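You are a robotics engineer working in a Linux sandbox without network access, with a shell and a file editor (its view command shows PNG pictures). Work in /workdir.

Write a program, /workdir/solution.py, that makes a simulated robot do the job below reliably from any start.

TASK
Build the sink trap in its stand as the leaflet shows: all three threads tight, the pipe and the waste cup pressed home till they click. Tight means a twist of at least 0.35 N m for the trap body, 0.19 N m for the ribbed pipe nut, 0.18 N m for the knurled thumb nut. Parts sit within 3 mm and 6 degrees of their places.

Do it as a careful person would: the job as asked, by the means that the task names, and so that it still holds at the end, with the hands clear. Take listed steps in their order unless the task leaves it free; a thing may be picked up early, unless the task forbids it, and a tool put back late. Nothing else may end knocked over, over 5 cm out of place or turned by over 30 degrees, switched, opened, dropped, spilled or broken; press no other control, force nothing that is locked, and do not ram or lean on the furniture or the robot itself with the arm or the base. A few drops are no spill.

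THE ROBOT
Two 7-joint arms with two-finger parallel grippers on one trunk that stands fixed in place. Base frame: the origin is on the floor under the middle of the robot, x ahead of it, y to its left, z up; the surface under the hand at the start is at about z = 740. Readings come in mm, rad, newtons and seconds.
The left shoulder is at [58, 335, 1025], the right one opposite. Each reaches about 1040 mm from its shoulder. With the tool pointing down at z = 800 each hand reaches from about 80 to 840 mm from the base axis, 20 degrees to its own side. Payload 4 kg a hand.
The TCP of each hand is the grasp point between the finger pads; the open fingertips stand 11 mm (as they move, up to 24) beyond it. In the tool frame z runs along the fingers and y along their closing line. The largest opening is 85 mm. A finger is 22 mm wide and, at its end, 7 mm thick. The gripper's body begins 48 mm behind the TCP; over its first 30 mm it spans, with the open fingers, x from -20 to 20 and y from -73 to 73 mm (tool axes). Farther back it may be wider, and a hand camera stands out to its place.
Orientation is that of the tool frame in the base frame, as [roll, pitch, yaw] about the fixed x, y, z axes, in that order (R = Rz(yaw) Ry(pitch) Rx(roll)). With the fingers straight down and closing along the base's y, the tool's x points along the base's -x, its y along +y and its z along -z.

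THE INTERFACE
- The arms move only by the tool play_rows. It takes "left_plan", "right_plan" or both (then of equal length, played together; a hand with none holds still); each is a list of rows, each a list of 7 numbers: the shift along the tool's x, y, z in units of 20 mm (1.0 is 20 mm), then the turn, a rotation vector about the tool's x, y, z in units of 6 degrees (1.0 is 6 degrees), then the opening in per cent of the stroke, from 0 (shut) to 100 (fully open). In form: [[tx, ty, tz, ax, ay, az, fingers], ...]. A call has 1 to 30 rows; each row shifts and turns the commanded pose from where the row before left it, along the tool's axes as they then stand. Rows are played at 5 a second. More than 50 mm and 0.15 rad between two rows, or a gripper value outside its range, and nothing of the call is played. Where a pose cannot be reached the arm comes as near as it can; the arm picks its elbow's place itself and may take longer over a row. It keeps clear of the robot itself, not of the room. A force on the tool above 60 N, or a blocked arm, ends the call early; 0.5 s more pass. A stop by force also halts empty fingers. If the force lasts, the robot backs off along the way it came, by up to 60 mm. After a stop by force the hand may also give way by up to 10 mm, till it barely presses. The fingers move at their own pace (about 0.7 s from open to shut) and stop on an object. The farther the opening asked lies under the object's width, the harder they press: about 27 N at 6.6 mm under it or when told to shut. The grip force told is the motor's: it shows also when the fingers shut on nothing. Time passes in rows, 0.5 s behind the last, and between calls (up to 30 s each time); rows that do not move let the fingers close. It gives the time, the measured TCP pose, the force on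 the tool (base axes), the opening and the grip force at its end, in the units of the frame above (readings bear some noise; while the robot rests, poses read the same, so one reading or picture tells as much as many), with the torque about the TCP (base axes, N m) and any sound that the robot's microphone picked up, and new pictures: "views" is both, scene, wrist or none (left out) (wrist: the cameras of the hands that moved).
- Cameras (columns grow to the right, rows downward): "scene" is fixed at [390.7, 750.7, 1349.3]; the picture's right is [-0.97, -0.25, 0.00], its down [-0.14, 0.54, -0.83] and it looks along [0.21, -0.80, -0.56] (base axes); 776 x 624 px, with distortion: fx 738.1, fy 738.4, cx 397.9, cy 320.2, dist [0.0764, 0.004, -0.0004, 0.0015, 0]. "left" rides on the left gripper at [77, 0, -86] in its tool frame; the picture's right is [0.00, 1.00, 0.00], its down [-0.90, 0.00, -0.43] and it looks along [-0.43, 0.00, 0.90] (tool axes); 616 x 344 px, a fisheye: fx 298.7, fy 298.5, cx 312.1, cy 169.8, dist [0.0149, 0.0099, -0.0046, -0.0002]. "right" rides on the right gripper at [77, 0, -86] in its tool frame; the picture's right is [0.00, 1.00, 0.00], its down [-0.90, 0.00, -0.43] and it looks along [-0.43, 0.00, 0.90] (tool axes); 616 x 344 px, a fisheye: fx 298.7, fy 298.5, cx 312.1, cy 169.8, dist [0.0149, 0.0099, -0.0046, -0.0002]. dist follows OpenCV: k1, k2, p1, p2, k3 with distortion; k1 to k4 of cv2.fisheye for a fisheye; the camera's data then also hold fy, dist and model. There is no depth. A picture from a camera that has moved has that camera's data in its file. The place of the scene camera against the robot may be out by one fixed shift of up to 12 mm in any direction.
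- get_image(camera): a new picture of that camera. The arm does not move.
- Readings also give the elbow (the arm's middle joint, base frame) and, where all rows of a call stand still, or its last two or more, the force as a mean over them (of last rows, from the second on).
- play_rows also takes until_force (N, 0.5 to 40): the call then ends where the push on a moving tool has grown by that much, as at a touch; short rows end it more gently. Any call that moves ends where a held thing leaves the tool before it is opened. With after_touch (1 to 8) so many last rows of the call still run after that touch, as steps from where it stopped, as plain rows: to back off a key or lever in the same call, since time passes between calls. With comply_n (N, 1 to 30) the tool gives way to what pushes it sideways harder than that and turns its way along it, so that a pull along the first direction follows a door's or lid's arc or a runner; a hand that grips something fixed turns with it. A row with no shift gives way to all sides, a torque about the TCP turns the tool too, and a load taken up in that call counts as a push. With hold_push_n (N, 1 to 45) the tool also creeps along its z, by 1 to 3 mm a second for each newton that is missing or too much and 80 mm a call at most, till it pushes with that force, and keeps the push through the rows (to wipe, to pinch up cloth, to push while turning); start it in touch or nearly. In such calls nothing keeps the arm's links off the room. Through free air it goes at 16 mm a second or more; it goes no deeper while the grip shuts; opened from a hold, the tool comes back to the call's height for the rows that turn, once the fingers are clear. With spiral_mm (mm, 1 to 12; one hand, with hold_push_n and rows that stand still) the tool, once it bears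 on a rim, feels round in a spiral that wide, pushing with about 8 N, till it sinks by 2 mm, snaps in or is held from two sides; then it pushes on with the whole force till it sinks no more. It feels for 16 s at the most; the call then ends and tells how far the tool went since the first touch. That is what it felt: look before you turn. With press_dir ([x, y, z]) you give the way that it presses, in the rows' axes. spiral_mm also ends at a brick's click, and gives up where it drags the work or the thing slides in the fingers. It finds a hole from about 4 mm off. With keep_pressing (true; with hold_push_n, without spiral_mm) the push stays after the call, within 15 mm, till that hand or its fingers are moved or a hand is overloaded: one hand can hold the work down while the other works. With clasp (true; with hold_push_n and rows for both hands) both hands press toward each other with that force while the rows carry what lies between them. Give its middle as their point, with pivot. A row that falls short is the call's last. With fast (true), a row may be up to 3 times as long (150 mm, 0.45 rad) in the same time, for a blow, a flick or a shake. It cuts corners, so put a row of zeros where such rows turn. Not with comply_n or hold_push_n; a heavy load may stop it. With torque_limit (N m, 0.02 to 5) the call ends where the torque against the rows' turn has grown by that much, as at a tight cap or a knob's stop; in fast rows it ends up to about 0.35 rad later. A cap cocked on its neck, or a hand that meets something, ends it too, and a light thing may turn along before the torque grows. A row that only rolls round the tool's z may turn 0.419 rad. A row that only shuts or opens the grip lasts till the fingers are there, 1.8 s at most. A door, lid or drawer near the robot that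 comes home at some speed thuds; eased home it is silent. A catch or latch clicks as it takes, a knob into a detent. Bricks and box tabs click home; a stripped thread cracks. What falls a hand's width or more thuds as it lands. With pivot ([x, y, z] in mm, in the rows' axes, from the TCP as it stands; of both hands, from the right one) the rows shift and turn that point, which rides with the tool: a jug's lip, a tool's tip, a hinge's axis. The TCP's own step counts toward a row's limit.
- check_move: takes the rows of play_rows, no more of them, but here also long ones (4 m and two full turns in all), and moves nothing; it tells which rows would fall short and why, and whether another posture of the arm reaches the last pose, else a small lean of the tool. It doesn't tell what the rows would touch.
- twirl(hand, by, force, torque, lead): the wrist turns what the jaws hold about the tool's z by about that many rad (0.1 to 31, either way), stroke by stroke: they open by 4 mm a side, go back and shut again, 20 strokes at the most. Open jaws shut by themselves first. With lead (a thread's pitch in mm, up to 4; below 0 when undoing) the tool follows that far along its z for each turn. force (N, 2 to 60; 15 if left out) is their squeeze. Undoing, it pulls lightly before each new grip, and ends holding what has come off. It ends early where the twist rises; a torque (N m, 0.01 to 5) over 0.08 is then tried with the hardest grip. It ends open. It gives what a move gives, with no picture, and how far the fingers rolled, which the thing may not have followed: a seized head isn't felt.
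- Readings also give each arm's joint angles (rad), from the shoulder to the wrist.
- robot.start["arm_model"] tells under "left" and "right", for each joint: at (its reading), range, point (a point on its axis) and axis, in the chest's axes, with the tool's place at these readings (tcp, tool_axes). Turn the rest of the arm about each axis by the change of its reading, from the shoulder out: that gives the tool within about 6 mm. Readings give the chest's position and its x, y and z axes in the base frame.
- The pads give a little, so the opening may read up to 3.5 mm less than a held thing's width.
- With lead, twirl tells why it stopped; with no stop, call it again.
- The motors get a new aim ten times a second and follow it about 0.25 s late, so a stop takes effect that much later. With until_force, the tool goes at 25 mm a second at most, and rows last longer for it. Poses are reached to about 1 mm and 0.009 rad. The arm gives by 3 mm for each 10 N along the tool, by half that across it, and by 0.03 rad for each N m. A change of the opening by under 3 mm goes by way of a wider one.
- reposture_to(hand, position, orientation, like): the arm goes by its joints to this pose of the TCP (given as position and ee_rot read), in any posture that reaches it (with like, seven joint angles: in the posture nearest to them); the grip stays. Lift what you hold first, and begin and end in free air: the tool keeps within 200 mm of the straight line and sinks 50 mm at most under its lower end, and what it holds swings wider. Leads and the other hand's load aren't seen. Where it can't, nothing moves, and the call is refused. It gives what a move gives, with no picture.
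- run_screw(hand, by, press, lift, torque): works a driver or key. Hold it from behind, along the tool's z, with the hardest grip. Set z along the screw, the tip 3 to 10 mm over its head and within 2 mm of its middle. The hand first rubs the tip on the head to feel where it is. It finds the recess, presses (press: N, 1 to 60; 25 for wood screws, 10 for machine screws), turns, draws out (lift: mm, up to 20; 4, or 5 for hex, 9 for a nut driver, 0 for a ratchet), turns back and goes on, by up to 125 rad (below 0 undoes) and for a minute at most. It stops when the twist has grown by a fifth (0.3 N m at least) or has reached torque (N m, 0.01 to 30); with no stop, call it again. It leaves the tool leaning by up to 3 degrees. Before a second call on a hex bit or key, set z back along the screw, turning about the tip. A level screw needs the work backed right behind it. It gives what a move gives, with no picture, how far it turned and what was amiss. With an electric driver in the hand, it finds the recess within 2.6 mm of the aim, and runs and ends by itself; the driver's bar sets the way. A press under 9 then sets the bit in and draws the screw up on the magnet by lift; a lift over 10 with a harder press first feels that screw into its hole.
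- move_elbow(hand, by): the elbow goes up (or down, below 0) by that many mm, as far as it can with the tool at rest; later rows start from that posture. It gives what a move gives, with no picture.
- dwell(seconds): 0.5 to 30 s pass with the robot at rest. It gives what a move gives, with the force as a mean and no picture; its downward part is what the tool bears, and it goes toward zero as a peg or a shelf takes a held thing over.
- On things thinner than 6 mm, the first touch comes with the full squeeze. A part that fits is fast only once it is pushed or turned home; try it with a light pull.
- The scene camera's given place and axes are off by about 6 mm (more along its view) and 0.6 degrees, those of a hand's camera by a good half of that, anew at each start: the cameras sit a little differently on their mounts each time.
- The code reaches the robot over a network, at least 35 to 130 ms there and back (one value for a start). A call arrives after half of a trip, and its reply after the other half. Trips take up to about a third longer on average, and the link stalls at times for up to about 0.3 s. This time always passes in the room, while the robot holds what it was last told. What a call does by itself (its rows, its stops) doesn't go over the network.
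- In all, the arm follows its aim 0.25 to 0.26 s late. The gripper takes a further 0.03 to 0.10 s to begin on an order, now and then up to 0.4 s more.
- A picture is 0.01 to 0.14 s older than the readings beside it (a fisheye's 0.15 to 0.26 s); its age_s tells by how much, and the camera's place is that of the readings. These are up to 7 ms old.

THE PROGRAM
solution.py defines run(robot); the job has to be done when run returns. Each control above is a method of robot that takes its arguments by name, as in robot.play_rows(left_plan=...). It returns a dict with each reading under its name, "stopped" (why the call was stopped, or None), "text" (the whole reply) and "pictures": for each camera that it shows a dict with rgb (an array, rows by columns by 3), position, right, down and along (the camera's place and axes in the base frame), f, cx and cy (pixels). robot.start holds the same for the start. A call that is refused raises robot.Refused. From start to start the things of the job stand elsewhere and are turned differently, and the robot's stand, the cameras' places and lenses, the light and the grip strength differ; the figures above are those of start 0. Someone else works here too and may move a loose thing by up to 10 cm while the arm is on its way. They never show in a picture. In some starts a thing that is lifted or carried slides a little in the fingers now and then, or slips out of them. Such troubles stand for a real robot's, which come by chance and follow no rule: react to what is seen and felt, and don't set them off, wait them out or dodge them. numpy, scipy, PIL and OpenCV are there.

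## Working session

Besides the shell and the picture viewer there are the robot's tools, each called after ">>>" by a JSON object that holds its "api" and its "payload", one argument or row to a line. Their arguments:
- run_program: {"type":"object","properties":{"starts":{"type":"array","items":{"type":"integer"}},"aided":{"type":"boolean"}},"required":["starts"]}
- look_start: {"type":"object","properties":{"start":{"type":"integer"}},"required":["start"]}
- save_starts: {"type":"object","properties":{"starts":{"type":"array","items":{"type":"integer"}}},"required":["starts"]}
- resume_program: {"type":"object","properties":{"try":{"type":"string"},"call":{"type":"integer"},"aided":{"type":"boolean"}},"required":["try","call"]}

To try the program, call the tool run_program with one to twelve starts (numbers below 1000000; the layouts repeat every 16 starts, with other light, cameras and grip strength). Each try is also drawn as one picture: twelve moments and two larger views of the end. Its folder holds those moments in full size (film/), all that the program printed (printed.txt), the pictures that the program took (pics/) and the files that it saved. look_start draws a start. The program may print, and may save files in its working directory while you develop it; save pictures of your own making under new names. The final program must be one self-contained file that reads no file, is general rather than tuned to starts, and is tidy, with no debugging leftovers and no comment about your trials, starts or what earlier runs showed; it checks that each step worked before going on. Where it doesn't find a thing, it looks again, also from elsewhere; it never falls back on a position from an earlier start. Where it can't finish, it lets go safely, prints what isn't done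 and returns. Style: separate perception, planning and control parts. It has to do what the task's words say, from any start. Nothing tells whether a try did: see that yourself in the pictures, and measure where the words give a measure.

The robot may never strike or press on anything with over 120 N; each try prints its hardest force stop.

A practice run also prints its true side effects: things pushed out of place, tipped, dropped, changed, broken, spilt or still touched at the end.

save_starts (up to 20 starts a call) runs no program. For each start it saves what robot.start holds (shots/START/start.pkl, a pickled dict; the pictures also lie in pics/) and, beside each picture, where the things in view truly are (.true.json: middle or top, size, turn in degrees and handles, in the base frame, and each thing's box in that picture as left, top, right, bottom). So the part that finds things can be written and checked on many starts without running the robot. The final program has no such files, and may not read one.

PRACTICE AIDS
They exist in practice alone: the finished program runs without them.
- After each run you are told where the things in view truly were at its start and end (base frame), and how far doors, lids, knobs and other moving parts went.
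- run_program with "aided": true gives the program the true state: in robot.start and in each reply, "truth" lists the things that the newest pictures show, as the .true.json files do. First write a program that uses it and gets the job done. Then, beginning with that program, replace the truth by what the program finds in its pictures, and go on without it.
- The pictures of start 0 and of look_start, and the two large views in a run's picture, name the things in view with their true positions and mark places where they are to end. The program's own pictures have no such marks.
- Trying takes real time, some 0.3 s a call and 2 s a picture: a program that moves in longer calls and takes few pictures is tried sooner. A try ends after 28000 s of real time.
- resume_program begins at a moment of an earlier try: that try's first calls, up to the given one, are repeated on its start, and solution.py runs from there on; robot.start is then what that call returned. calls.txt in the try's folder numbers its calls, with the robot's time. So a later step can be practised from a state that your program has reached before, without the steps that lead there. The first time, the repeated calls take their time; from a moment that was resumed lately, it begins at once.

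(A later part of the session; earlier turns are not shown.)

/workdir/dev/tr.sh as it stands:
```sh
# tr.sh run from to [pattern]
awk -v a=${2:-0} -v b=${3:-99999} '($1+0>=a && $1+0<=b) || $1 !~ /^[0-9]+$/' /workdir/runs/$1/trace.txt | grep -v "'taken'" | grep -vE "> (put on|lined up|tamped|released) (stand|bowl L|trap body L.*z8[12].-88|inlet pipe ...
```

>>> {"api": "run_program", "payload": {
  "starts": [49,50,51,52,53,54,55,57,58,59,60,63],
  "aided": true
}}

```text
start 49: the program ran to its end; ended at 340 s after 196 calls; force stops 0; side effects: none; picture: runs/036_start49/film.png
truly, at the start (base frame, mm): trap stand middle [605.0, 41.0, 769.0], turned 24.0 degrees; trap bowl middle [649.0, 457.0, 778.0], turned -68.0 degrees; bowl seal middle [705.0, 220.0, 756.0], turned -90.0 degrees; pipe seal middle [745.0, -90.0, 757.0], turned -90.0 degrees; sink gasket middle [650.0, -210.0, 756.0], turned -90.0 degrees; steel waste flange middle [534.0, -130.0, 754.0], turned -126.0 degrees; trap body middle [474.0, 228.0, 777.0], turned 156.0 degrees; inlet pipe middle [740.0, 303.0, 786.0], turned -132.0 degrees; ribbed pipe nut middle [416.0, 60.0, 749.0], turned 8.0 degrees; waste cup middle [773.0, -163.0, 771.0], turned 122.0 degrees; knurled thumb nut middle [677.0, -153.0, 762.0], turned -1.0 degrees; green drying board middle [655.0, 60.0, 747.0], turned -90.0 degrees
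truly, at the end (base frame, mm): trap stand middle [605.0, 41.0, 769.0], turned 24.0 degrees; trap bowl middle [349.0, -59.0, 771.0], turned -144.0 degrees; bowl seal middle [348.0, -60.0, 792.0], turned -138.0 degrees; pipe seal middle [347.0, 162.0, 743.0], turned -50.0 degrees; sink gasket middle [408.0, -200.0, 782.0], turned -78.0 degrees; steel waste flange middle [534.0, -130.0, 754.0], turned -126.0 degrees; trap body middle [474.0, 228.0, 777.0], turned 156.0 degrees; inlet pipe middle [347.0, 161.0, 779.0], turned -162.0 degrees; ribbed pipe nut middle [416.0, 60.0, 749.0], turned 8.0 degrees; waste cup middle [408.0, -200.0, 764.0], turned -179.0 degrees; knurled thumb nut middle [677.0, -153.0, 762.0], turned -1.0 degrees
bowl seal released T(348 -60 z790-794 t0 y-138) on T(349 -59 z740-802 t0 y-144)
   end T(348 -60 z790-794 t0 y-138)
sink gasket released T(408 -200 z780-784 t0 y-78) on T(408 -200 z740-788 t0 y-179)
   end T(408 -200 z780-784 t0 y-78)
pipe seal released T(347 162 z740-746 t0 y-50) on T(347 161 z740-818 t0 y-162)
   the pipe seal is not on the trap
   end T(347 162 z740-746 t0 y-50)
The trap is built.
time 339.8 cpu 105 calls 196 pics 50 MB 197

start 50: the program ran to its end; ended at 434 s after 282 calls; force stops 0; side effects: none; picture: runs/036_start50/film.png
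truly, at the start (base frame, mm): trap stand middle [459.0, -188.0, 766.0], turned 70.0 degrees; trap bowl middle [484.0, 186.0, 775.0], turned 117.0 degrees; bowl seal middle [705.0, 170.0, 756.0], turned -90.0 degrees; pipe seal middle [745.0, -140.0, 757.0], turned -90.0 degrees; sink gasket middle [650.0, -260.0, 756.0], turned -90.0 degrees; steel waste flange middle [792.0, -329.0, 754.0], turned 7.0 degrees; trap body middle [693.0, 287.0, 781.0], turned 179.0 degrees; inlet pipe middle [771.0, 134.0, 786.0], turned 50.0 degrees; ribbed pipe nut middle [669.0, -160.0, 756.0], turned 93.0 degrees; waste cup middle [693.0, -358.0, 771.0], turned -171.0 degrees; knurled thumb nut middle [778.0, -201.0, 762.0], turned 53.0 degrees; green drying board middle [655.0, 10.0, 747.0], turned -90.0 degrees
truly, at the end (base frame, mm): trap stand middle [459.0, -188.0, 766.0], turned 70.0 degrees; trap bowl middle [450.0, 179.0, 771.0], turned 101.0 degrees; bowl seal middle [449.0, 179.0, 792.0], turned -104.0 degrees; pipe seal middle [609.0, 121.0, 750.0], turned -76.0 degrees; sink gasket middle [611.0, -38.0, 789.0], turned -59.0 degrees; steel waste flange middle [792.0, -329.0, 754.0], turned 7.0 degrees; trap body middle [693.0, 287.0, 781.0], turned 179.0 degrees; inlet pipe middle [609.0, 121.0, 786.0], turned -10.0 degrees; ribbed pipe nut middle [669.0, -160.0, 756.0], turned 93.0 degrees; waste cup middle [611.0, -38.0, 771.0], turned -142.0 degrees; knurled thumb nut middle [778.0, -201.0, 762.0], turned 53.0 degrees
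bowl seal released T(449 179 z790-794 t0 y-104) on T(450 179 z740-802 t0 y101)
   end T(449 179 z790-794 t0 y-104)
sink gasket released T(611 -38 z787-791 t0 y-59) on T(611 -38 z747-795 t0 y-142)
   end T(611 -38 z787-791 t0 y-59)
While trying to ring pipe seal: the pipe seal cannot be built in as it is held.
pipe seal released T(609 121 z747-753 t0 y-76) on T(609 121 z747-825 t0 y-10)
   end T(609 121 z747-753 t0 y-76)
The trap is built.
time 434.1 cpu 103 calls 282 pics 58 MB 197

start 51: the program ran to its end; ended at 315 s after 195 calls; force stops 0; side effects: none; picture: runs/036_start51/film.png
truly, at the start (base frame, mm): trap stand middle [729.0, -98.0, 769.0], turned 64.0 degrees; trap bowl middle [512.0, 8.0, 778.0], turned -11.0 degrees; bowl seal middle [705.0, 70.0, 756.0], turned -90.0 degrees; pipe seal middle [745.0, -240.0, 757.0], turned -90.0 degrees; sink gasket middle [650.0, -360.0, 756.0], turned -90.0 degrees; steel waste flange middle [522.0, -88.0, 754.0], turned 153.0 degrees; trap body middle [531.0, 230.0, 781.0], turned -29.0 degrees; inlet pipe middle [624.0, 151.0, 786.0], turned -46.0 degrees; ribbed pipe nut middle [618.0, 75.0, 756.0], turned 80.0 degrees; waste cup middle [792.0, -435.0, 771.0], turned -132.0 degrees; knurled thumb nut middle [708.0, -429.0, 762.0], turned 36.0 degrees; green drying board middle [655.0, -90.0, 747.0], turned -90.0 degrees
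truly, at the end (base frame, mm): trap stand middle [729.0, -98.0, 769.0], turned 64.0 degrees; trap bowl middle [512.0, 8.0, 778.0], turned -11.0 degrees; bowl seal middle [512.0, 8.0, 799.0], turned 33.0 degrees; pipe seal middle [389.0, 118.0, 743.0], turned -7.0 degrees; sink gasket middle [449.0, -201.0, 782.0], turned -75.0 degrees; steel waste flange middle [522.0, -88.0, 754.0], turned 153.0 degrees; trap body middle [531.0, 230.0, 781.0], turned -29.0 degrees; inlet pipe middle [389.0, 118.0, 779.0], turned -61.0 degrees; ribbed pipe nut middle [618.0, 75.0, 756.0], turned 80.0 degrees; waste cup middle [449.0, -200.0, 764.0], turned -87.0 degrees; knurled thumb nut middle [708.0, -429.0, 762.0], turned 36.0 degrees; linen tray middle [620.0, 640.0, 754.0], turned -90.0 degrees
bowl seal released T(512 8 z797-801 t0 y33) on T(512 8 z747-809 t0 y-11)
   end T(512 8 z797-801 t0 y33)
sink gasket released T(449 -201 z780-784 t0 y-75) on T(449 -200 z740-788 t0 y-87)
   end T(449 -201 z780-784 t0 y-75)
pipe seal released T(389 119 z804-821 t12 y-4) on T(389 119 z740-818 t0 y-62)
   end T(389 118 z740-746 t0 y-7)
The trap is built.
time 315.0 cpu 87 calls 195 pics 43 MB 197

start 52: the program ran to its end; ended at 335 s after 200 calls; force stops 0; side effects: none; picture: runs/036_start52/film.png
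truly, at the start (base frame, mm): trap stand middle [559.0, -164.0, 769.0], turned 84.0 degrees; trap bowl middle [720.0, -40.0, 778.0], turned 6.0 degrees; bowl seal middle [657.0, 128.0, 756.0], turned -91.0 degrees; pipe seal middle [693.0, -183.0, 757.0], turned -91.0 degrees; sink gasket middle [597.0, -302.0, 756.0], turned -91.0 degrees; steel waste flange middle [467.0, -339.0, 754.0], turned -104.0 degrees; trap body middle [540.0, 193.0, 781.0], turned -22.0 degrees; inlet pipe middle [710.0, 230.0, 786.0], turned -153.0 degrees; ribbed pipe nut middle [435.0, 28.0, 754.0], turned 168.0 degrees; waste cup middle [705.0, -390.0, 771.0], turned -22.0 degrees; knurled thumb nut middle [541.0, -368.0, 762.0], turned 70.0 degrees; green drying board middle [605.0, -32.0, 747.0], turned -91.0 degrees
truly, at the end (base frame, mm): trap stand middle [559.0, -164.0, 769.0], turned 84.0 degrees; trap bowl middle [349.0, -100.0, 771.0], turned 6.0 degrees; bowl seal middle [348.0, -100.0, 792.0], turned -138.0 degrees; pipe seal middle [368.0, 163.0, 743.0], turned -32.0 degrees; sink gasket middle [568.0, 40.0, 789.0], turned -62.0 degrees; steel waste flange middle [467.0, -339.0, 754.0], turned -104.0 degrees; trap body middle [540.0, 193.0, 781.0], turned -22.0 degrees; inlet pipe middle [368.0, 163.0, 779.0], turned -168.0 degrees; ribbed pipe nut middle [435.0, 28.0, 754.0], turned 168.0 degrees; waste cup middle [568.0, 41.0, 771.0], turned 8.0 degrees; knurled thumb nut middle [541.0, -368.0, 762.0], turned 70.0 degrees; linen tray middle [570.0, 690.0, 754.0], turned -90.0 degrees
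bowl seal released T(348 -100 z790-794 t0 y-138) on T(349 -100 z740-802 t0 y6)
   end T(348 -100 z790-794 t0 y-138)
sink gasket released T(568 40 z787-791 t0 y-62) on T(568 41 z747-795 t0 y8)
   end T(568 40 z787-791 t0 y-62)
pipe seal released T(367 163 z804-822 t13 y-33) on T(367 163 z740-818 t0 y-168)
   end T(368 163 z740-746 t0 y-32)
The trap is built.
time 334.8 cpu 92 calls 200 pics 46 MB 197

start 53: the program ran to its end; ended at 441 s after 273 calls; force stops 0; side effects: none; picture: runs/036_start53/film.png
truly, at the start (base frame, mm): trap stand middle [655.0, -40.0, 769.0], turned -90.0 degrees; trap bowl middle [776.0, -82.0, 778.0], turned 4.0 degrees; bowl seal middle [705.0, 120.0, 756.0], turned -90.0 degrees; pipe seal middle [745.0, -190.0, 757.0], turned -90.0 degrees; sink gasket middle [650.0, -310.0, 756.0], turned -90.0 degrees; steel waste flange middle [382.0, -124.0, 748.0], turned -56.0 degrees; trap body middle [536.0, 277.0, 781.0], turned -100.0 degrees; inlet pipe middle [702.0, 201.0, 786.0], turned -158.0 degrees; ribbed pipe nut middle [594.0, -190.0, 756.0], turned 18.0 degrees; waste cup middle [754.0, -395.0, 771.0], turned -102.0 degrees; knurled thumb nut middle [534.0, -15.0, 762.0], turned -167.0 degrees; green drying board middle [655.0, -40.0, 747.0], turned -90.0 degrees
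truly, at the end (base frame, mm): trap stand middle [655.0, -40.0, 769.0], turned -90.0 degrees; trap bowl middle [449.0, 99.0, 771.0], turned 49.0 degrees; bowl seal middle [449.0, 99.0, 792.0], turned -107.0 degrees; pipe seal middle [610.0, 159.0, 750.0], turned -55.0 degrees; sink gasket middle [352.0, 0.0, 782.0], turned -44.0 degrees; steel waste flange middle [382.0, -124.0, 748.0], turned -56.0 degrees; trap body middle [536.0, 277.0, 781.0], turned -100.0 degrees; inlet pipe middle [610.0, 160.0, 786.0], turned 142.0 degrees; ribbed pipe nut middle [594.0, -190.0, 756.0], turned 18.0 degrees; waste cup middle [351.0, -1.0, 764.0], turned -27.0 degrees; knurled thumb nut middle [534.0, -15.0, 762.0], turned -167.0 degrees
bowl seal released T(449 99 z790-794 t0 y-107) on T(449 99 z740-802 t0 y49)
   end T(449 99 z790-794 t0 y-107)
sink gasket released T(352 0 z780-784 t0 y-44) on T(351 -1 z740-788 t0 y-27)
   end T(352 0 z780-784 t0 y-44)
While trying to ring pipe seal: the pipe seal cannot be built in as it is held.
pipe seal released T(610 159 z747-753 t0 y-55) on T(610 160 z747-825 t0 y142)
   end T(610 159 z747-753 t0 y-55)
The trap is built.
time 441.4 cpu 115 calls 273 pics 60 MB 197

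start 54: the program ran to its end; ended at 383 s after 236 calls; force stops 0; side effects: none; picture: runs/036_start54/film.png
truly, at the start (base frame, mm): trap stand middle [742.0, 282.0, 769.0], turned -49.0 degrees; trap bowl middle [527.0, 98.0, 778.0], turned -43.0 degrees; bowl seal middle [705.0, 120.0, 756.0], turned -90.0 degrees; pipe seal middle [745.0, -190.0, 757.0], turned -90.0 degrees; sink gasket middle [650.0, -310.0, 756.0], turned -90.0 degrees; steel waste flange middle [414.0, -157.0, 748.0], turned -102.0 degrees; trap body middle [578.0, 319.0, 781.0], turned -141.0 degrees; inlet pipe middle [773.0, -74.0, 786.0], turned 17.0 degrees; ribbed pipe nut middle [791.0, 79.0, 756.0], turned 134.0 degrees; waste cup middle [563.0, -129.0, 771.0], turned 76.0 degrees; knurled thumb nut middle [644.0, 7.0, 762.0], turned -114.0 degrees; green drying board middle [655.0, -40.0, 747.0], turned -90.0 degrees
truly, at the end (base frame, mm): trap stand middle [742.0, 282.0, 769.0], turned -49.0 degrees; trap bowl middle [527.0, 98.0, 778.0], turned -43.0 degrees; bowl seal middle [708.0, 110.0, 755.0], turned -97.0 degrees; pipe seal middle [412.0, 2.0, 743.0], turned 0.0 degrees; sink gasket middle [564.0, -129.0, 789.0], turned -76.0 degrees; steel waste flange middle [414.0, -157.0, 748.0], turned -102.0 degrees; trap body middle [578.0, 319.0, 781.0], turned -141.0 degrees; inlet pipe middle [412.0, 2.0, 779.0], turned 29.0 degrees; ribbed pipe nut middle [791.0, 79.0, 756.0], turned 134.0 degrees; waste cup middle [563.0, -129.0, 771.0], turned 75.0 degrees; knurled thumb nut middle [644.0, 7.0, 762.0], turned -114.0 degrees
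While trying to ring bowl seal: the bowl seal left the fingers.
While trying to ring bowl seal: a move was stopped: stopped in row 1 (left hand): the held thing left the tool; the commanded pose is now the measured one.
sink gasket released T(564 -129 z787-791 t0 y-76) on T(563 -129 z747-795 t0 y75)
   end T(564 -129 z787-791 t0 y-76)
pipe seal released T(411 3 z804-824 t15 y1) on T(411 3 z740-818 t0 y31)
   end T(412 2 z740-746 t0 y0)
The trap is built.
time 383.1 cpu 80 calls 236 pics 51 MB 198

start 55: the program ran to its end; ended at 503 s after 298 calls; force stops 0; side effects: none; picture: runs/036_start55/film.png
truly, at the start (base frame, mm): trap stand middle [640.0, -32.0, 769.0], turned 178.0 degrees; trap bowl middle [771.0, 318.0, 778.0], turned 145.0 degrees; bowl seal middle [705.0, 120.0, 756.0], turned -90.0 degrees; pipe seal middle [745.0, -190.0, 757.0], turned -90.0 degrees; sink gasket middle [650.0, -310.0, 756.0], turned -90.0 degrees; steel waste flange middle [766.0, -369.0, 754.0], turned 118.0 degrees; trap body middle [478.0, 16.0, 778.0], turned -88.0 degrees; inlet pipe middle [505.0, 259.0, 786.0], turned -21.0 degrees; ribbed pipe nut middle [576.0, -178.0, 756.0], turned -101.0 degrees; waste cup middle [786.0, -81.0, 771.0], turned -24.0 degrees; knurled thumb nut middle [832.0, -283.0, 753.0], turned 83.0 degrees; green drying board middle [655.0, -40.0, 747.0], turned -90.0 degrees
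truly, at the end (base frame, mm): trap stand middle [640.0, -32.0, 769.0], turned 178.0 degrees; trap bowl middle [369.0, 179.0, 771.0], turned 115.0 degrees; bowl seal middle [369.0, 178.0, 792.0], turned -105.0 degrees; pipe seal middle [570.0, 198.0, 750.0], turned -60.0 degrees; sink gasket middle [451.0, -142.0, 782.0], turned -58.0 degrees; steel waste flange middle [766.0, -369.0, 754.0], turned 118.0 degrees; trap body middle [478.0, 16.0, 778.0], turned -88.0 degrees; inlet pipe middle [570.0, 198.0, 786.0], turned -50.0 degrees; ribbed pipe nut middle [576.0, -178.0, 756.0], turned -101.0 degrees; waste cup middle [451.0, -141.0, 764.0], turned -8.0 degrees; knurled thumb nut middle [832.0, -283.0, 753.0], turned 83.0 degrees
bowl seal released T(369 178 z790-794 t0 y-105) on T(369 179 z740-802 t0 y115)
   end T(369 178 z790-794 t0 y-105)
sink gasket released T(451 -142 z780-784 t0 y-58) on T(451 -141 z740-788 t0 y-8)
   end T(451 -142 z780-784 t0 y-58)
While trying to ring pipe seal: the pipe seal cannot be built in as it is held.
pipe seal released T(571 199 z811-828 t11 y-61) on T(571 199 z747-825 t0 y-49)
   the pipe seal is not on the trap
   end T(570 198 z747-753 t0 y-60)
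The trap is built.
time 502.9 cpu 121 calls 298 pics 63 MB 195

start 57: the program ran to its end; ended at 364 s after 214 calls; force stops 0; side effects: none; picture: runs/036_start57/film.png
truly, at the start (base frame, mm): trap stand middle [451.0, -63.0, 766.0], turned 178.0 degrees; trap bowl middle [766.0, 333.0, 778.0], turned -170.0 degrees; bowl seal middle [705.0, 120.0, 756.0], turned -90.0 degrees; pipe seal middle [745.0, -190.0, 757.0], turned -90.0 degrees; sink gasket middle [650.0, -310.0, 756.0], turned -90.0 degrees; steel waste flange middle [613.0, -179.0, 754.0], turned -116.0 degrees; trap body middle [569.0, 299.0, 781.0], turned -170.0 degrees; inlet pipe middle [807.0, 23.0, 786.0], turned 100.0 degrees; ribbed pipe nut middle [628.0, 88.0, 756.0], turned 64.0 degrees; waste cup middle [696.0, -398.0, 771.0], turned -16.0 degrees; knurled thumb nut middle [781.0, -243.0, 762.0], turned -25.0 degrees; green drying board middle [655.0, -40.0, 747.0], turned -90.0 degrees
truly, at the end (base frame, mm): trap stand middle [451.0, -63.0, 766.0], turned 178.0 degrees; trap bowl middle [450.0, 201.0, 771.0], turned 160.0 degrees; bowl seal middle [450.0, 200.0, 792.0], turned -89.0 degrees; pipe seal middle [568.0, -2.0, 750.0], turned 99.0 degrees; sink gasket middle [352.0, 99.0, 782.0], turned -29.0 degrees; steel waste flange middle [613.0, -179.0, 754.0], turned -116.0 degrees; trap body middle [569.0, 299.0, 781.0], turned -170.0 degrees; inlet pipe middle [610.0, -19.0, 786.0], turned 98.0 degrees; ribbed pipe nut middle [628.0, 88.0, 756.0], turned 64.0 degrees; waste cup middle [352.0, 99.0, 764.0], turned 44.0 degrees; knurled thumb nut middle [781.0, -243.0, 762.0], turned -25.0 degrees
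bowl seal released T(450 200 z790-794 t0 y-89) on T(450 201 z740-802 t0 y160)
   end T(450 200 z790-794 t0 y-89)
sink gasket released T(352 99 z780-784 t0 y-29) on T(352 99 z740-788 t0 y44)
   end T(352 99 z780-784 t0 y-29)
pipe seal released T(608 -14 z801-841 t43 y-8) on T(609 -19 z747-825 t0 y99)
   the pipe seal is not on the trap
   end T(568 -2 z747-753 t180 y99)
The trap is built.
time 363.6 cpu 96 calls 214 pics 48 MB 197

start 58: the program ran to its end; ended at 370 s after 225 calls; force stops 0; side effects: none; picture: runs/036_start58/film.png
truly, at the start (base frame, mm): trap stand middle [653.0, 26.0, 769.0], turned 91.0 degrees; trap bowl middle [546.0, 242.0, 778.0], turned -179.0 degrees; bowl seal middle [705.0, 220.0, 756.0], turned -90.0 degrees; pipe seal middle [745.0, -90.0, 757.0], turned -90.0 degrees; sink gasket middle [650.0, -210.0, 756.0], turned -90.0 degrees; steel waste flange middle [737.0, -251.0, 754.0], turned -72.0 degrees; trap body middle [495.0, 124.0, 781.0], turned -176.0 degrees; inlet pipe middle [390.0, 202.0, 779.0], turned 89.0 degrees; ribbed pipe nut middle [496.0, -176.0, 756.0], turned -69.0 degrees; waste cup middle [778.0, 40.0, 771.0], turned -128.0 degrees; knurled thumb nut middle [445.0, -3.0, 756.0], turned 139.0 degrees; green drying board middle [655.0, 60.0, 747.0], turned -90.0 degrees
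truly, at the end (base frame, mm): trap stand middle [653.0, 26.0, 769.0], turned 91.0 degrees; trap bowl middle [348.0, -99.0, 771.0], turned 132.0 degrees; bowl seal middle [348.0, -99.0, 792.0], turned -138.0 degrees; pipe seal middle [362.0, 176.0, 743.0], turned 171.0 degrees; sink gasket middle [351.0, 59.0, 783.0], turned -54.0 degrees; steel waste flange middle [737.0, -251.0, 754.0], turned -72.0 degrees; trap body middle [495.0, 124.0, 781.0], turned -176.0 degrees; inlet pipe middle [385.0, 223.0, 779.0], turned -24.0 degrees; ribbed pipe nut middle [496.0, -176.0, 756.0], turned -69.0 degrees; waste cup middle [350.0, 60.0, 764.0], turned -143.0 degrees; knurled thumb nut middle [445.0, -3.0, 756.0], turned 139.0 degrees
bowl seal released T(348 -99 z790-794 t0 y-138) on T(348 -99 z740-802 t0 y132)
   end T(348 -99 z790-794 t0 y-138)
sink gasket released T(351 59 z780-787 t2 y-54) on T(350 60 z740-788 t0 y-143)
   end T(351 59 z780-787 t2 y-54)
While trying to ring pipe seal: the pipe seal left the fingers.
While trying to ring pipe seal: the right hand met something.
The trap is built.
time 369.9 cpu 89 calls 225 pics 58 MB 216

start 59: the program ran to its end; ended at 476 s after 302 calls; force stops 0; side effects: none; picture: runs/036_start59/film.png
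truly, at the start (base frame, mm): trap stand middle [526.0, 17.0, 769.0], turned -110.0 degrees; trap bowl middle [570.0, 227.0, 778.0], turned -16.0 degrees; bowl seal middle [655.0, 170.0, 756.0], turned -90.0 degrees; pipe seal middle [695.0, -140.0, 757.0], turned -90.0 degrees; sink gasket middle [600.0, -260.0, 756.0], turned -90.0 degrees; steel waste flange middle [461.0, -322.0, 754.0], turned -159.0 degrees; trap body middle [622.0, 380.0, 781.0], turned -116.0 degrees; inlet pipe middle [705.0, 92.0, 786.0], turned -175.0 degrees; ribbed pipe nut middle [763.0, -271.0, 756.0], turned -30.0 degrees; waste cup middle [606.0, -356.0, 771.0], turned -157.0 degrees; knurled thumb nut middle [659.0, -203.0, 762.0], turned 101.0 degrees; green drying board middle [605.0, 10.0, 747.0], turned -90.0 degrees
truly, at the end (base frame, mm): trap stand middle [526.0, 17.0, 769.0], turned -110.0 degrees; trap bowl middle [390.0, 199.0, 771.0], turned -31.0 degrees; bowl seal middle [390.0, 199.0, 792.0], turned -59.0 degrees; pipe seal middle [571.0, 201.0, 750.0], turned -33.0 degrees; sink gasket middle [391.0, -200.0, 782.0], turned -73.0 degrees; steel waste flange middle [461.0, -322.0, 754.0], turned -159.0 degrees; trap body middle [622.0, 380.0, 781.0], turned -116.0 degrees; inlet pipe middle [571.0, 201.0, 786.0], turned -114.0 degrees; ribbed pipe nut middle [763.0, -271.0, 756.0], turned -30.0 degrees; waste cup middle [390.0, -200.0, 764.0], turned -126.0 degrees; knurled thumb nut middle [659.0, -203.0, 762.0], turned 101.0 degrees
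While trying to ring bowl seal: the bowl seal left the fingers.
bowl seal released T(390 199 z790-794 t0 y-59) on T(390 199 z740-802 t0 y-31)
   end T(390 199 z790-794 t0 y-59)
sink gasket released T(391 -200 z780-784 t0 y-73) on T(390 -200 z740-788 t0 y-126)
   end T(391 -200 z780-784 t0 y-73)
While trying to ring pipe seal: the pipe seal cannot be built in as it is held.
pipe seal released T(571 201 z812-831 t15 y-38) on T(571 201 z747-825 t0 y-115)
   end T(571 201 z747-753 t0 y-33)
The trap is built.
time 476.1 cpu 101 calls 302 pics 70 MB 195

start 60: the program ran to its end; ended at 321 s after 188 calls; force stops 0; side effects: none; picture: runs/036_start60/film.png
truly, at the start (base frame, mm): trap stand middle [623.0, -88.0, 769.0], turned 171.0 degrees; trap bowl middle [410.0, 17.0, 771.0], turned -147.0 degrees; bowl seal middle [705.0, 120.0, 756.0], turned -90.0 degrees; pipe seal middle [745.0, -190.0, 757.0], turned -90.0 degrees; sink gasket middle [650.0, -310.0, 756.0], turned -90.0 degrees; steel waste flange middle [434.0, -109.0, 748.0], turned 103.0 degrees; trap body middle [780.0, 294.0, 781.0], turned -174.0 degrees; inlet pipe middle [632.0, 117.0, 786.0], turned 137.0 degrees; ribbed pipe nut middle [444.0, -255.0, 749.0], turned 131.0 degrees; waste cup middle [777.0, -52.0, 771.0], turned 40.0 degrees; knurled thumb nut middle [512.0, -213.0, 762.0], turned 175.0 degrees; green drying board middle [655.0, -40.0, 747.0], turned -90.0 degrees
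truly, at the end (base frame, mm): trap stand middle [623.0, -88.0, 769.0], turned 171.0 degrees; trap bowl middle [409.0, 17.0, 771.0], turned -147.0 degrees; bowl seal middle [409.0, 16.0, 792.0], turned -124.0 degrees; pipe seal middle [610.0, 141.0, 750.0], turned 29.0 degrees; sink gasket middle [450.0, 160.0, 782.0], turned -49.0 degrees; steel waste flange middle [434.0, -109.0, 748.0], turned 103.0 degrees; trap body middle [780.0, 294.0, 781.0], turned -174.0 degrees; inlet pipe middle [610.0, 141.0, 786.0], turned 106.0 degrees; ribbed pipe nut middle [444.0, -255.0, 749.0], turned 131.0 degrees; waste cup middle [449.0, 160.0, 764.0], turned 86.0 degrees; knurled thumb nut middle [512.0, -213.0, 762.0], turned 175.0 degrees
bowl seal released T(409 16 z790-794 t0 y-124) on T(409 17 z740-802 t0 y-147)
   end T(409 16 z790-794 t0 y-124)
sink gasket released T(450 160 z780-784 t0 y-49) on T(449 160 z740-788 t0 y86)
   end T(450 160 z780-784 t0 y-49)
pipe seal released T(610 141 z747-753 t0 y29) on T(610 141 z747-825 t0 y106)
   end T(610 141 z747-753 t0 y29)
The trap is built.
time 320.8 cpu 83 calls 188 pics 44 MB 195

start 63: the program ran to its end; ended at 298 s after 184 calls; force stops 0; side effects: none; picture: runs/036_start63/film.png
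truly, at the start (base frame, mm): trap stand middle [605.0, -40.0, 769.0], turned -90.0 degrees; trap bowl middle [436.0, -116.0, 776.0], turned -113.0 degrees; bowl seal middle [655.0, 120.0, 756.0], turned -90.0 degrees; pipe seal middle [695.0, -190.0, 757.0], turned -90.0 degrees; sink gasket middle [600.0, -310.0, 756.0], turned -90.0 degrees; steel waste flange middle [487.0, -233.0, 754.0], turned 119.0 degrees; trap body middle [692.0, 323.0, 781.0], turned -4.0 degrees; inlet pipe middle [500.0, 192.0, 786.0], turned -94.0 degrees; ribbed pipe nut middle [597.0, -158.0, 756.0], turned -84.0 degrees; waste cup middle [729.0, -281.0, 771.0], turned 146.0 degrees; knurled thumb nut middle [391.0, 124.0, 756.0], turned -60.0 degrees; green drying board middle [605.0, -40.0, 747.0], turned -90.0 degrees
truly, at the end (base frame, mm): trap stand middle [605.0, -40.0, 769.0], turned -90.0 degrees; trap bowl middle [389.0, -119.0, 771.0], turned -113.0 degrees; bowl seal middle [389.0, -120.0, 792.0], turned -135.0 degrees; pipe seal middle [500.0, 192.0, 750.0], turned -4.0 degrees; sink gasket middle [349.0, 21.0, 782.0], turned -48.0 degrees; steel waste flange middle [487.0, -233.0, 754.0], turned 119.0 degrees; trap body middle [692.0, 323.0, 781.0], turned -4.0 degrees; inlet pipe middle [499.0, 192.0, 786.0], turned -93.0 degrees; ribbed pipe nut middle [597.0, -158.0, 756.0], turned -84.0 degrees; waste cup middle [348.0, 21.0, 764.0], turned -154.0 degrees; knurled thumb nut middle [391.0, 124.0, 756.0], turned -60.0 degrees; linen tray middle [570.0, 690.0, 754.0], turned -90.0 degrees
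bowl seal released T(389 -120 z790-794 t0 y-135) on T(389 -119 z740-802 t0 y-113)
   end T(389 -120 z790-794 t0 y-135)
sink gasket released T(349 21 z780-784 t0 y-48) on T(348 21 z740-788 t0 y-154)
   end T(349 21 z780-784 t0 y-48)
pipe seal released T(500 193 z813-829 t15 y1) on T(500 192 z747-825 t0 y-94)
   end T(500 192 z747-753 t0 y-4)
The trap is built.
time 298.2 cpu 78 calls 184 pics 42 MB 196
```

```bash
cd /workdir; for s in 49 50 51 52 53 54 55 57 59 60 63; do echo "--- $s"; W=210 sh dev/tr.sh 036_start$s 0 9999 'gripped pipe seal|in hand pipe seal|low.*T.*T.*z7..-8[12][58]|upright inlet|released pipe seal|released inlet' | tail -9 | head -8 | cut -d' ' -f4- | tail -6; done
```

```text
--- 49
upright inlet pipe [-0.6 1.9 -0.] yaw 0.0 edges 0.63/149
in hand pipe seal [0.4 0.1 -0.3] [1.7 -0.1 -0.] edges 0.65 -> 0.65
upright inlet pipe [-0.2 -0.1 0.] yaw 0.0 edges 0.61/102
low [0.1 -0.2 0.] [-0.1 -0.4 1.2] L([0.3 -15.6 25.6] t176.4 y15) T(347 162 z815-825 t4 y-51) T(347 161 z740-818 t0 y-162)
> released pipe seal L([348.2 162.3 763.5] t0.0 y0) err [1.2 0.3 23.5] T(347 162 z740-746 t0 y-50)
> released inlet pipe L([348.2 162.3 740.] t0.0 y0) err [1.2 1.3 0.] T(347 161 z740-818 t0 y-162)
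--- 50
in hand pipe seal [-0.1 -0.6 -0.7] [1.5 -0.8 -0.] edges 0.84 -> 0.84
upright inlet pipe [-1.5 0.4 -0.] yaw -0.0 edges 0.69/149
in hand pipe seal [0.3 0. 0.3] [-0.8 -0.2 0.] edges 0.88 -> 0.88
upright inlet pipe [0.4 -0. -0.] yaw 0.0 edges 0.70/106
low [0.3 -0.6 -0.2] [0.5 -0.4 -0.1] L([-0.2 -16.7 24.] t178.7 y-45) T(610 121 z822-834 t7 y-75) T(609 121 z747-825 t0 y-10)
> released pipe seal L([609.6 121.8 770.5] t0.0 y0) err [0.6 0.8 23.5] T(609 121 z747-753 t0 y-76)
--- 51
upright inlet pipe [0.1 -0.1 -0.] yaw 0.0 edges 0.66/150
in hand pipe seal [-0.3 0.1 -0.1] [0.2 -0.5 0.] edges 0.83 -> 0.83
upright inlet pipe [-0.4 0.1 0.] yaw 0.0 edges 0.63/105
low [0.3 0.1 -0.] [0.3 -0.2 -1.5] L([-1.3 -15. 24.] t177.7 y-45) T(390 119 z814-827 t7 y-2) T(389 119 z740-818 t0 y-62)
> released pipe seal L([389.7 117.7 763.5] t0.0 y0) err [0.7 -1.3 -46.5] T(389 119 z804-821 t12 y-4)
> released inlet pipe L([389.7 117.7 740.] t0.0 y0) err [0.7 -1.3 0.] T(389 119 z740-818 t0 y-62)
--- 52
upright inlet pipe [-1.1 1.4 -0.] yaw 0.0 edges 0.67/149
in hand pipe seal [0.5 0.3 -0.1] [1.6 0.3 -0.] edges 0.77 -> 0.77
upright inlet pipe [0.2 0.3 -0.] yaw 0.0 edges 0.65/106
low [-0.1 -0. -0.3] [-0.2 0.2 -0.8] L([-0.1 -15.4 24.4] t176.2 y0) T(368 163 z815-825 t5 y-32) T(367 163 z740-818 t0 y-168)
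> released pipe seal L([368.5 162.6 763.5] t0.0 y0) err [1.5 -0.4 -46.5] T(367 163 z804-822 t13 y-33)
> released inlet pipe L([368.5 162.6 740.] t0.0 y0) err [1.5 -0.4 0.] T(367 163 z740-818 t0 y-168)
--- 53
in hand pipe seal [-0.3 -0.6 -0.6] [0.9 -0.7 -0.] edges 0.84 -> 0.84
upright inlet pipe [0.1 0.1 -0.] yaw -0.0 edges 0.66/149
in hand pipe seal [-0.2 -0.3 -0.3] [0.2 -0.1 -0.] edges 0.84 -> 0.84
upright inlet pipe [-0.2 0.1 0.] yaw 0.0 edges 0.67/110
low [-0.4 -0.4 0.6] [0.5 -0.5 0.1] L([-0.4 -17. 23.8] t178.7 y-45) T(610 159 z822-836 t9 y-62) T(610 160 z747-825 t0 y142)
> released pipe seal L([610.8 160.4 770.5] t0.0 y0) err [0.8 1.4 23.5] T(610 159 z747-753 t0 y-55)
--- 54
upright inlet pipe [0.8 -0.6 0.] yaw -0.0 edges 0.68/148
in hand pipe seal [-0. 0.2 0.1] [-0.5 -0.2 0.] edges 0.89 -> 0.89
upright inlet pipe [-0.1 0.3 0.] yaw -0.0 edges 0.65/118
low [0.1 0.2 0.1] [0.3 0.2 0.3] L([-1.9 -15.6 25.3] t179.4 y-45) T(411 3 z814-827 t8 y-5) T(411 3 z740-818 t0 y31)
> released pipe seal L([410.7 1.2 763.5] t0.0 y0) err [-0.3 -1.8 -47.5] T(411 3 z804-824 t15 y1)
> released inlet pipe L([410.7 1.2 740.] t0.0 y-0) err [-0.3 -1.8 0.] T(411 3 z740-818 t0 y31)
--- 55
in hand pipe seal [-0.5 -1.1 -1.2] [3.1 -0.8 -0.] edges 0.71 -> 0.71
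upright inlet pipe [0.4 0. -0.1] yaw 0.0 edges 0.60/148
in hand pipe seal [-0.1 -0.4 0.4] [-1.2 -0. -0.] edges 0.78 -> 0.78
upright inlet pipe [0.3 0.1 0.] yaw -0.0 edges 0.60/102
low [-0. 0. -0.4] [-0.1 0.3 0.] L([-0.6 -17.5 23.8] t177.9 y-45) T(571 199 z820-834 t8 y-61) T(571 199 z747-825 t0 y-49)
> released pipe seal L([571.1 199.9 770.5] t0.0 y0) err [0.1 0.9 -46.5] T(571 199 z811-828 t11 y-61)
--- 57
upright inlet pipe [-0.4 -0.3 0.] yaw 0.0 edges 0.70/147
in hand pipe seal [-0.2 0.1 -0.1] [0.3 -0.5 -0.] edges 0.79 -> 0.79
upright inlet pipe [-0.2 0.3 0.] yaw -0.0 edges 0.66/103
low [-0.1 -0.3 -0.3] [0.8 -0.1 0.] L([-0.8 -15.7 23.2] t176.6 y-45) T(609 -19 z821-834 t8 y-17) T(609 -19 z747-825 t0 y99)
> released pipe seal L([609.3 -19.8 770.5] t0.0 y0) err [1.3 -7.8 -47.5] T(608 -12 z801-842 t45 y-8)
> released inlet pipe L([609.3 -19.8 747.] t0.0 y-0) err [0.3 -1.8 0.] T(609 -18 z747-826 t1 y99)
--- 59
in hand pipe seal [-0.8 0.5 0.1] [0. -0.1 -0.] edges 0.83 -> 0.83
upright inlet pipe [-0. -0.6 -0.1] yaw 0.0 edges 0.65/149
in hand pipe seal [-0.4 0.3 -0.1] [0.7 0.3 -0.] edges 0.85 -> 0.85
upright inlet pipe [-0.2 -0. 0.] yaw -0.0 edges 0.62/113
low [0.1 0. 0.2] [-1.1 0.2 1.2] L([-1.3 -15.3 24.] t179.2 y-60) T(571 200 z821-835 t8 y-42) T(571 201 z747-825 t0 y-115)
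> released pipe seal L([569.9 199.8 770.5] t0.0 y0) err [-1.1 -1.2 -47.5] T(571 201 z812-831 t15 y-38)
--- 60
upright inlet pipe [0.7 -0.1 -0.] yaw -0.0 edges 0.68/144
in hand pipe seal [-0.5 0.5 -0.] [0.3 -0.3 0.] edges 0.82 -> 0.82
upright inlet pipe [-0. 0.4 0.] yaw -0.0 edges 0.69/103
low [0. 0.4 -0.1] [0.6 -0.4 -0.1] L([0.1 -15.1 25.] t174.9 y-90) T(611 141 z822-833 t6 y21) T(610 141 z747-825 t0 y106)
> released pipe seal L([611.6 140.2 770.5] t0.0 y0) err [1.6 -0.8 23.5] T(610 141 z747-753 t0 y29)
> released inlet pipe L([611.6 140.2 747.] t0.0 y-0) err [1.6 -0.8 0.] T(610 141 z747-825 t0 y106)
--- 63
upright inlet pipe [1. -0.3 0.] yaw 0.0 edges 0.66/149
in hand pipe seal [0.2 0.5 -0.2] [1.3 -1.2 0.] edges 0.77 -> 0.77
upright inlet pipe [-0. 0. 0.] yaw 0.0 edges 0.67/104
low [-0.6 -0. -0.3] [0.1 0. 0.9] L([-0.7 -14.7 24.4] t176.4 y-45) T(500 193 z822-834 t6 y-3) T(500 192 z747-825 t0 y-94)
> released pipe seal L([501.6 191.2 770.5] t0.0 y0) err [1.6 -1.8 -47.5] T(500 193 z813-829 t15 y1)
> released inlet pipe L([501.6 191.2 747.] t0.0 y0) err [1.6 -0.8 0.] T(500 192 z747-825 t0 y-94)
```

```bash
cd /workdir && W=200 sh dev/tr.sh 036_start54 84 190 | grep -v found.*None | head -32; echo; W=200 sh dev/tr.sh 036_start58 290 400 | head -30
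```

```text
 96 #38 again bowl seal L([704.3 119. 753.7] t0.4 y0) a941 s0.75 e0.85
 96 #38 > close bowl seal L([704.4 118.9 754.] t0.0 y-0) err [-0.6 -1.1 -0.] T(705 120 z754-758 t0 y-90)
 102 #41 gripped bowl seal 6.4 38.9 [-0.2 -0.2 0.4] [-0.3 0.6 0.7]
 104 #42 PRINT While trying to ring bowl seal: the bowl seal left the fingers.
 107 #44 ! ['stopped in row 1 (left hand): the held thing left the tool; the commanded pose is now the measured one']
 107 #44 == ring bowl seal
 129 #57 found bowl seal L([703.4 110.2 752.3] t12.6 y0) a1876 s0.44 e0.78
 129 #57 > located bowl seal L([703.4 110.2 752.3] t12.6 y0) err [-0.5 -2.2 -1.8] T(704 112 z747-765 t14 y-90)
 129 #57 grasp bowl seal ('left', P([681.7 92.3 774.7] y119 l[-1. 13.]), 0, 12.4)
 135 #61 again bowl seal L([703.8 111.1 753.9] t12.9 y0) a951 s0.76 e0.75
 135 #61 > close bowl seal L([703.8 111.1 753.9] t12.9 y0) err [-0.2 -1.4 -0.1] T(704 112 z747-765 t14 y-90)
 143 #66 ! ['stopped in row 1 (left hand): the held thing left the tool; the commanded pose is now the measured one']
 143 #66 PRINT While trying to ring bowl seal: a move was stopped: stopped in row 1 (left hand): the held thing left the tool; the commanded pose is now the measured one.
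 152 #72 == ring sink gasket
 152 #72 grasp sink gasket ('right', P([649.8 -335.6 776.9] y-180 l[0. -0.]), 0, 14.4)
 158 #76 again sink gasket L([649.6 -311.1 753.2] t0.4 y-0) a1756 s0.95 e0.73
 158 #76 > close sink gasket L([649.8 -311.3 754.] t0.0 y-0) err [-0.2 -1.3 0.2] T(650 -310 z754-758 t0 y-90)
 169 #84 gripped sink gasket 8.8 39.6 [0.6 0.4 0.5] [0.1 0.4 0.7]
 170 #85 > lifted sink gasket L([649.5 -311.4 788.6] t0.1 y0) err [-0.5 -0.4 -0.2] T(650 -311 z787-795 t3 y-91)
 172 #87 in hand sink gasket [0.1 0.8 -0.4] [1.9 -0.3 0.] edges 0.86 -> 0.86
 172 #87 upright waste cup [0.7 -0.1 -0.2] yaw 0.0 edges 0.75/252
 172 #87 > tower waste cup L([563. -130.7 747.] t0.0 y0) err [0. -1.7 0.2] T(563 -129 z747-795 t0 y76)
 178 #93 > lined up sink gasket L([563.6 -130.3 802.6] t0.2 y15) err [-0.4 -1.3 -0.1] T(564 -129 z802-808 t1 y-76)
 178 #93 > lined up waste cup L([563. -130.7 747.] t0.0 y0) err [0. -1.7 0.2] T(563 -129 z747-795 t0 y76)
 180 #95 in hand sink gasket [0.1 0.1 0.1] [0.4 0.2 0.] edges 0.82 -> 0.82
 180 #95 upright waste cup [0.3 0.5 -0.1] yaw -0.0 edges 0.62/161
 180 #95 > tower waste cup L([563.4 -130.3 747.] t0.0 y0) err [0.4 -1.3 0.2] T(563 -129 z747-795 t0 y76)
 188 #103 low [0.7 -0. -0.6] [-1.4 -0.1 0.6] L([-0.3 -23.5 23.1] t177.7 y-0) T(564 -129 z787-796 t4 y-76) T(563 -129 z747-795 t0 y75)
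 190 #105 > released sink gasket L([563.4 -130.3 787.] t0.0 y0) err [-0.6 -1.3 0.2] T(564 -129 z787-791 t0 y-76)
 190 #105 > released waste cup L([563.4 -130.3 747.] t0.0 y0) err [0.4 -1.3 0.2] T(563 -129 z747-795 t0 y75)

 296 #178 gripped pipe seal 6.7 40.8 [0.7 0.7 0.5] [-0.4 -0.7 0.6]
 298 #179 > lifted pipe seal L([745.6 -87.9 787.9] t0.1 y0) err [-1.4 0. -1.1] T(747 -88 z786-797 t8 y-95)
 302 #181 in hand pipe seal [0.4 0.1 0.1] [0.4 -0.3 0.] edges 0.59 -> 0.59
 302 #181 upright inlet pipe [1.3 0.6 -0.] yaw 0.0 edges 0.65/149
 302 #181 > tower inlet pipe L([391.6 201.9 740.] t0.0 y0) err [1.6 -0.1 0.] T(390 202 z740-818 t0 y89)
 309 #187 > lined up pipe seal L([391. 201.9 824.6] t0.4 y45) err [-0.1 -0.2 -1.4] T(391 202 z823-834 t7 y-50)
 309 #187 > lined up inlet pipe L([391.6 201.9 740.] t0.0 y0) err [1.6 -0.1 0.] T(390 202 z740-818 t0 y89)
 310 #189 in hand pipe seal [-0.1 0.3 0.2] [-0. -0.4 0.] edges 0.60 -> 0.60
 310 #189 upright inlet pipe [0.1 -0. 0.] yaw 0.0 edges 0.63/100
 310 #189 > tower inlet pipe L([391.7 201.9 740.] t0.0 y0) err [1.7 -0.1 0.] T(390 202 z740-818 t0 y89)
 315 #193 ! ['stopped in row 2 (right hand): the held thing left the tool; the commanded pose is now the measured one']
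 315 #193 PRINT While trying to ring pipe seal: the pipe seal left the fingers.
 326 #199 == ring pipe seal
 346 #212 found pipe seal L([362.7 173.8 740.2] t0.9 y0) a484 s0.27 e0.73
 346 #212 > located pipe seal L([362.7 173.8 740.2] t0.9 y0) err [0.7 -2.2 0.2] T(362 176 z740-746 t180 y170)
 346 #212 grasp pipe seal ('right', P([372.8 160.9 765.2] y-135 l[3. 4.]), 6, 12.8)
 354 #216 again pipe seal L([362.8 175.8 739.1] t1.1 y0) a401 s0.94 e0.79
 354 #216 > close pipe seal L([363.1 176. 740.] t0.0 y0) err [1.1 -0. -0.] T(362 176 z740-746 t180 y170)
 360 #219 PRINT While trying to ring pipe seal: the right hand met something.
 370 #225 == take the hands clear
 370 #225 PRINT The trap is built.
```

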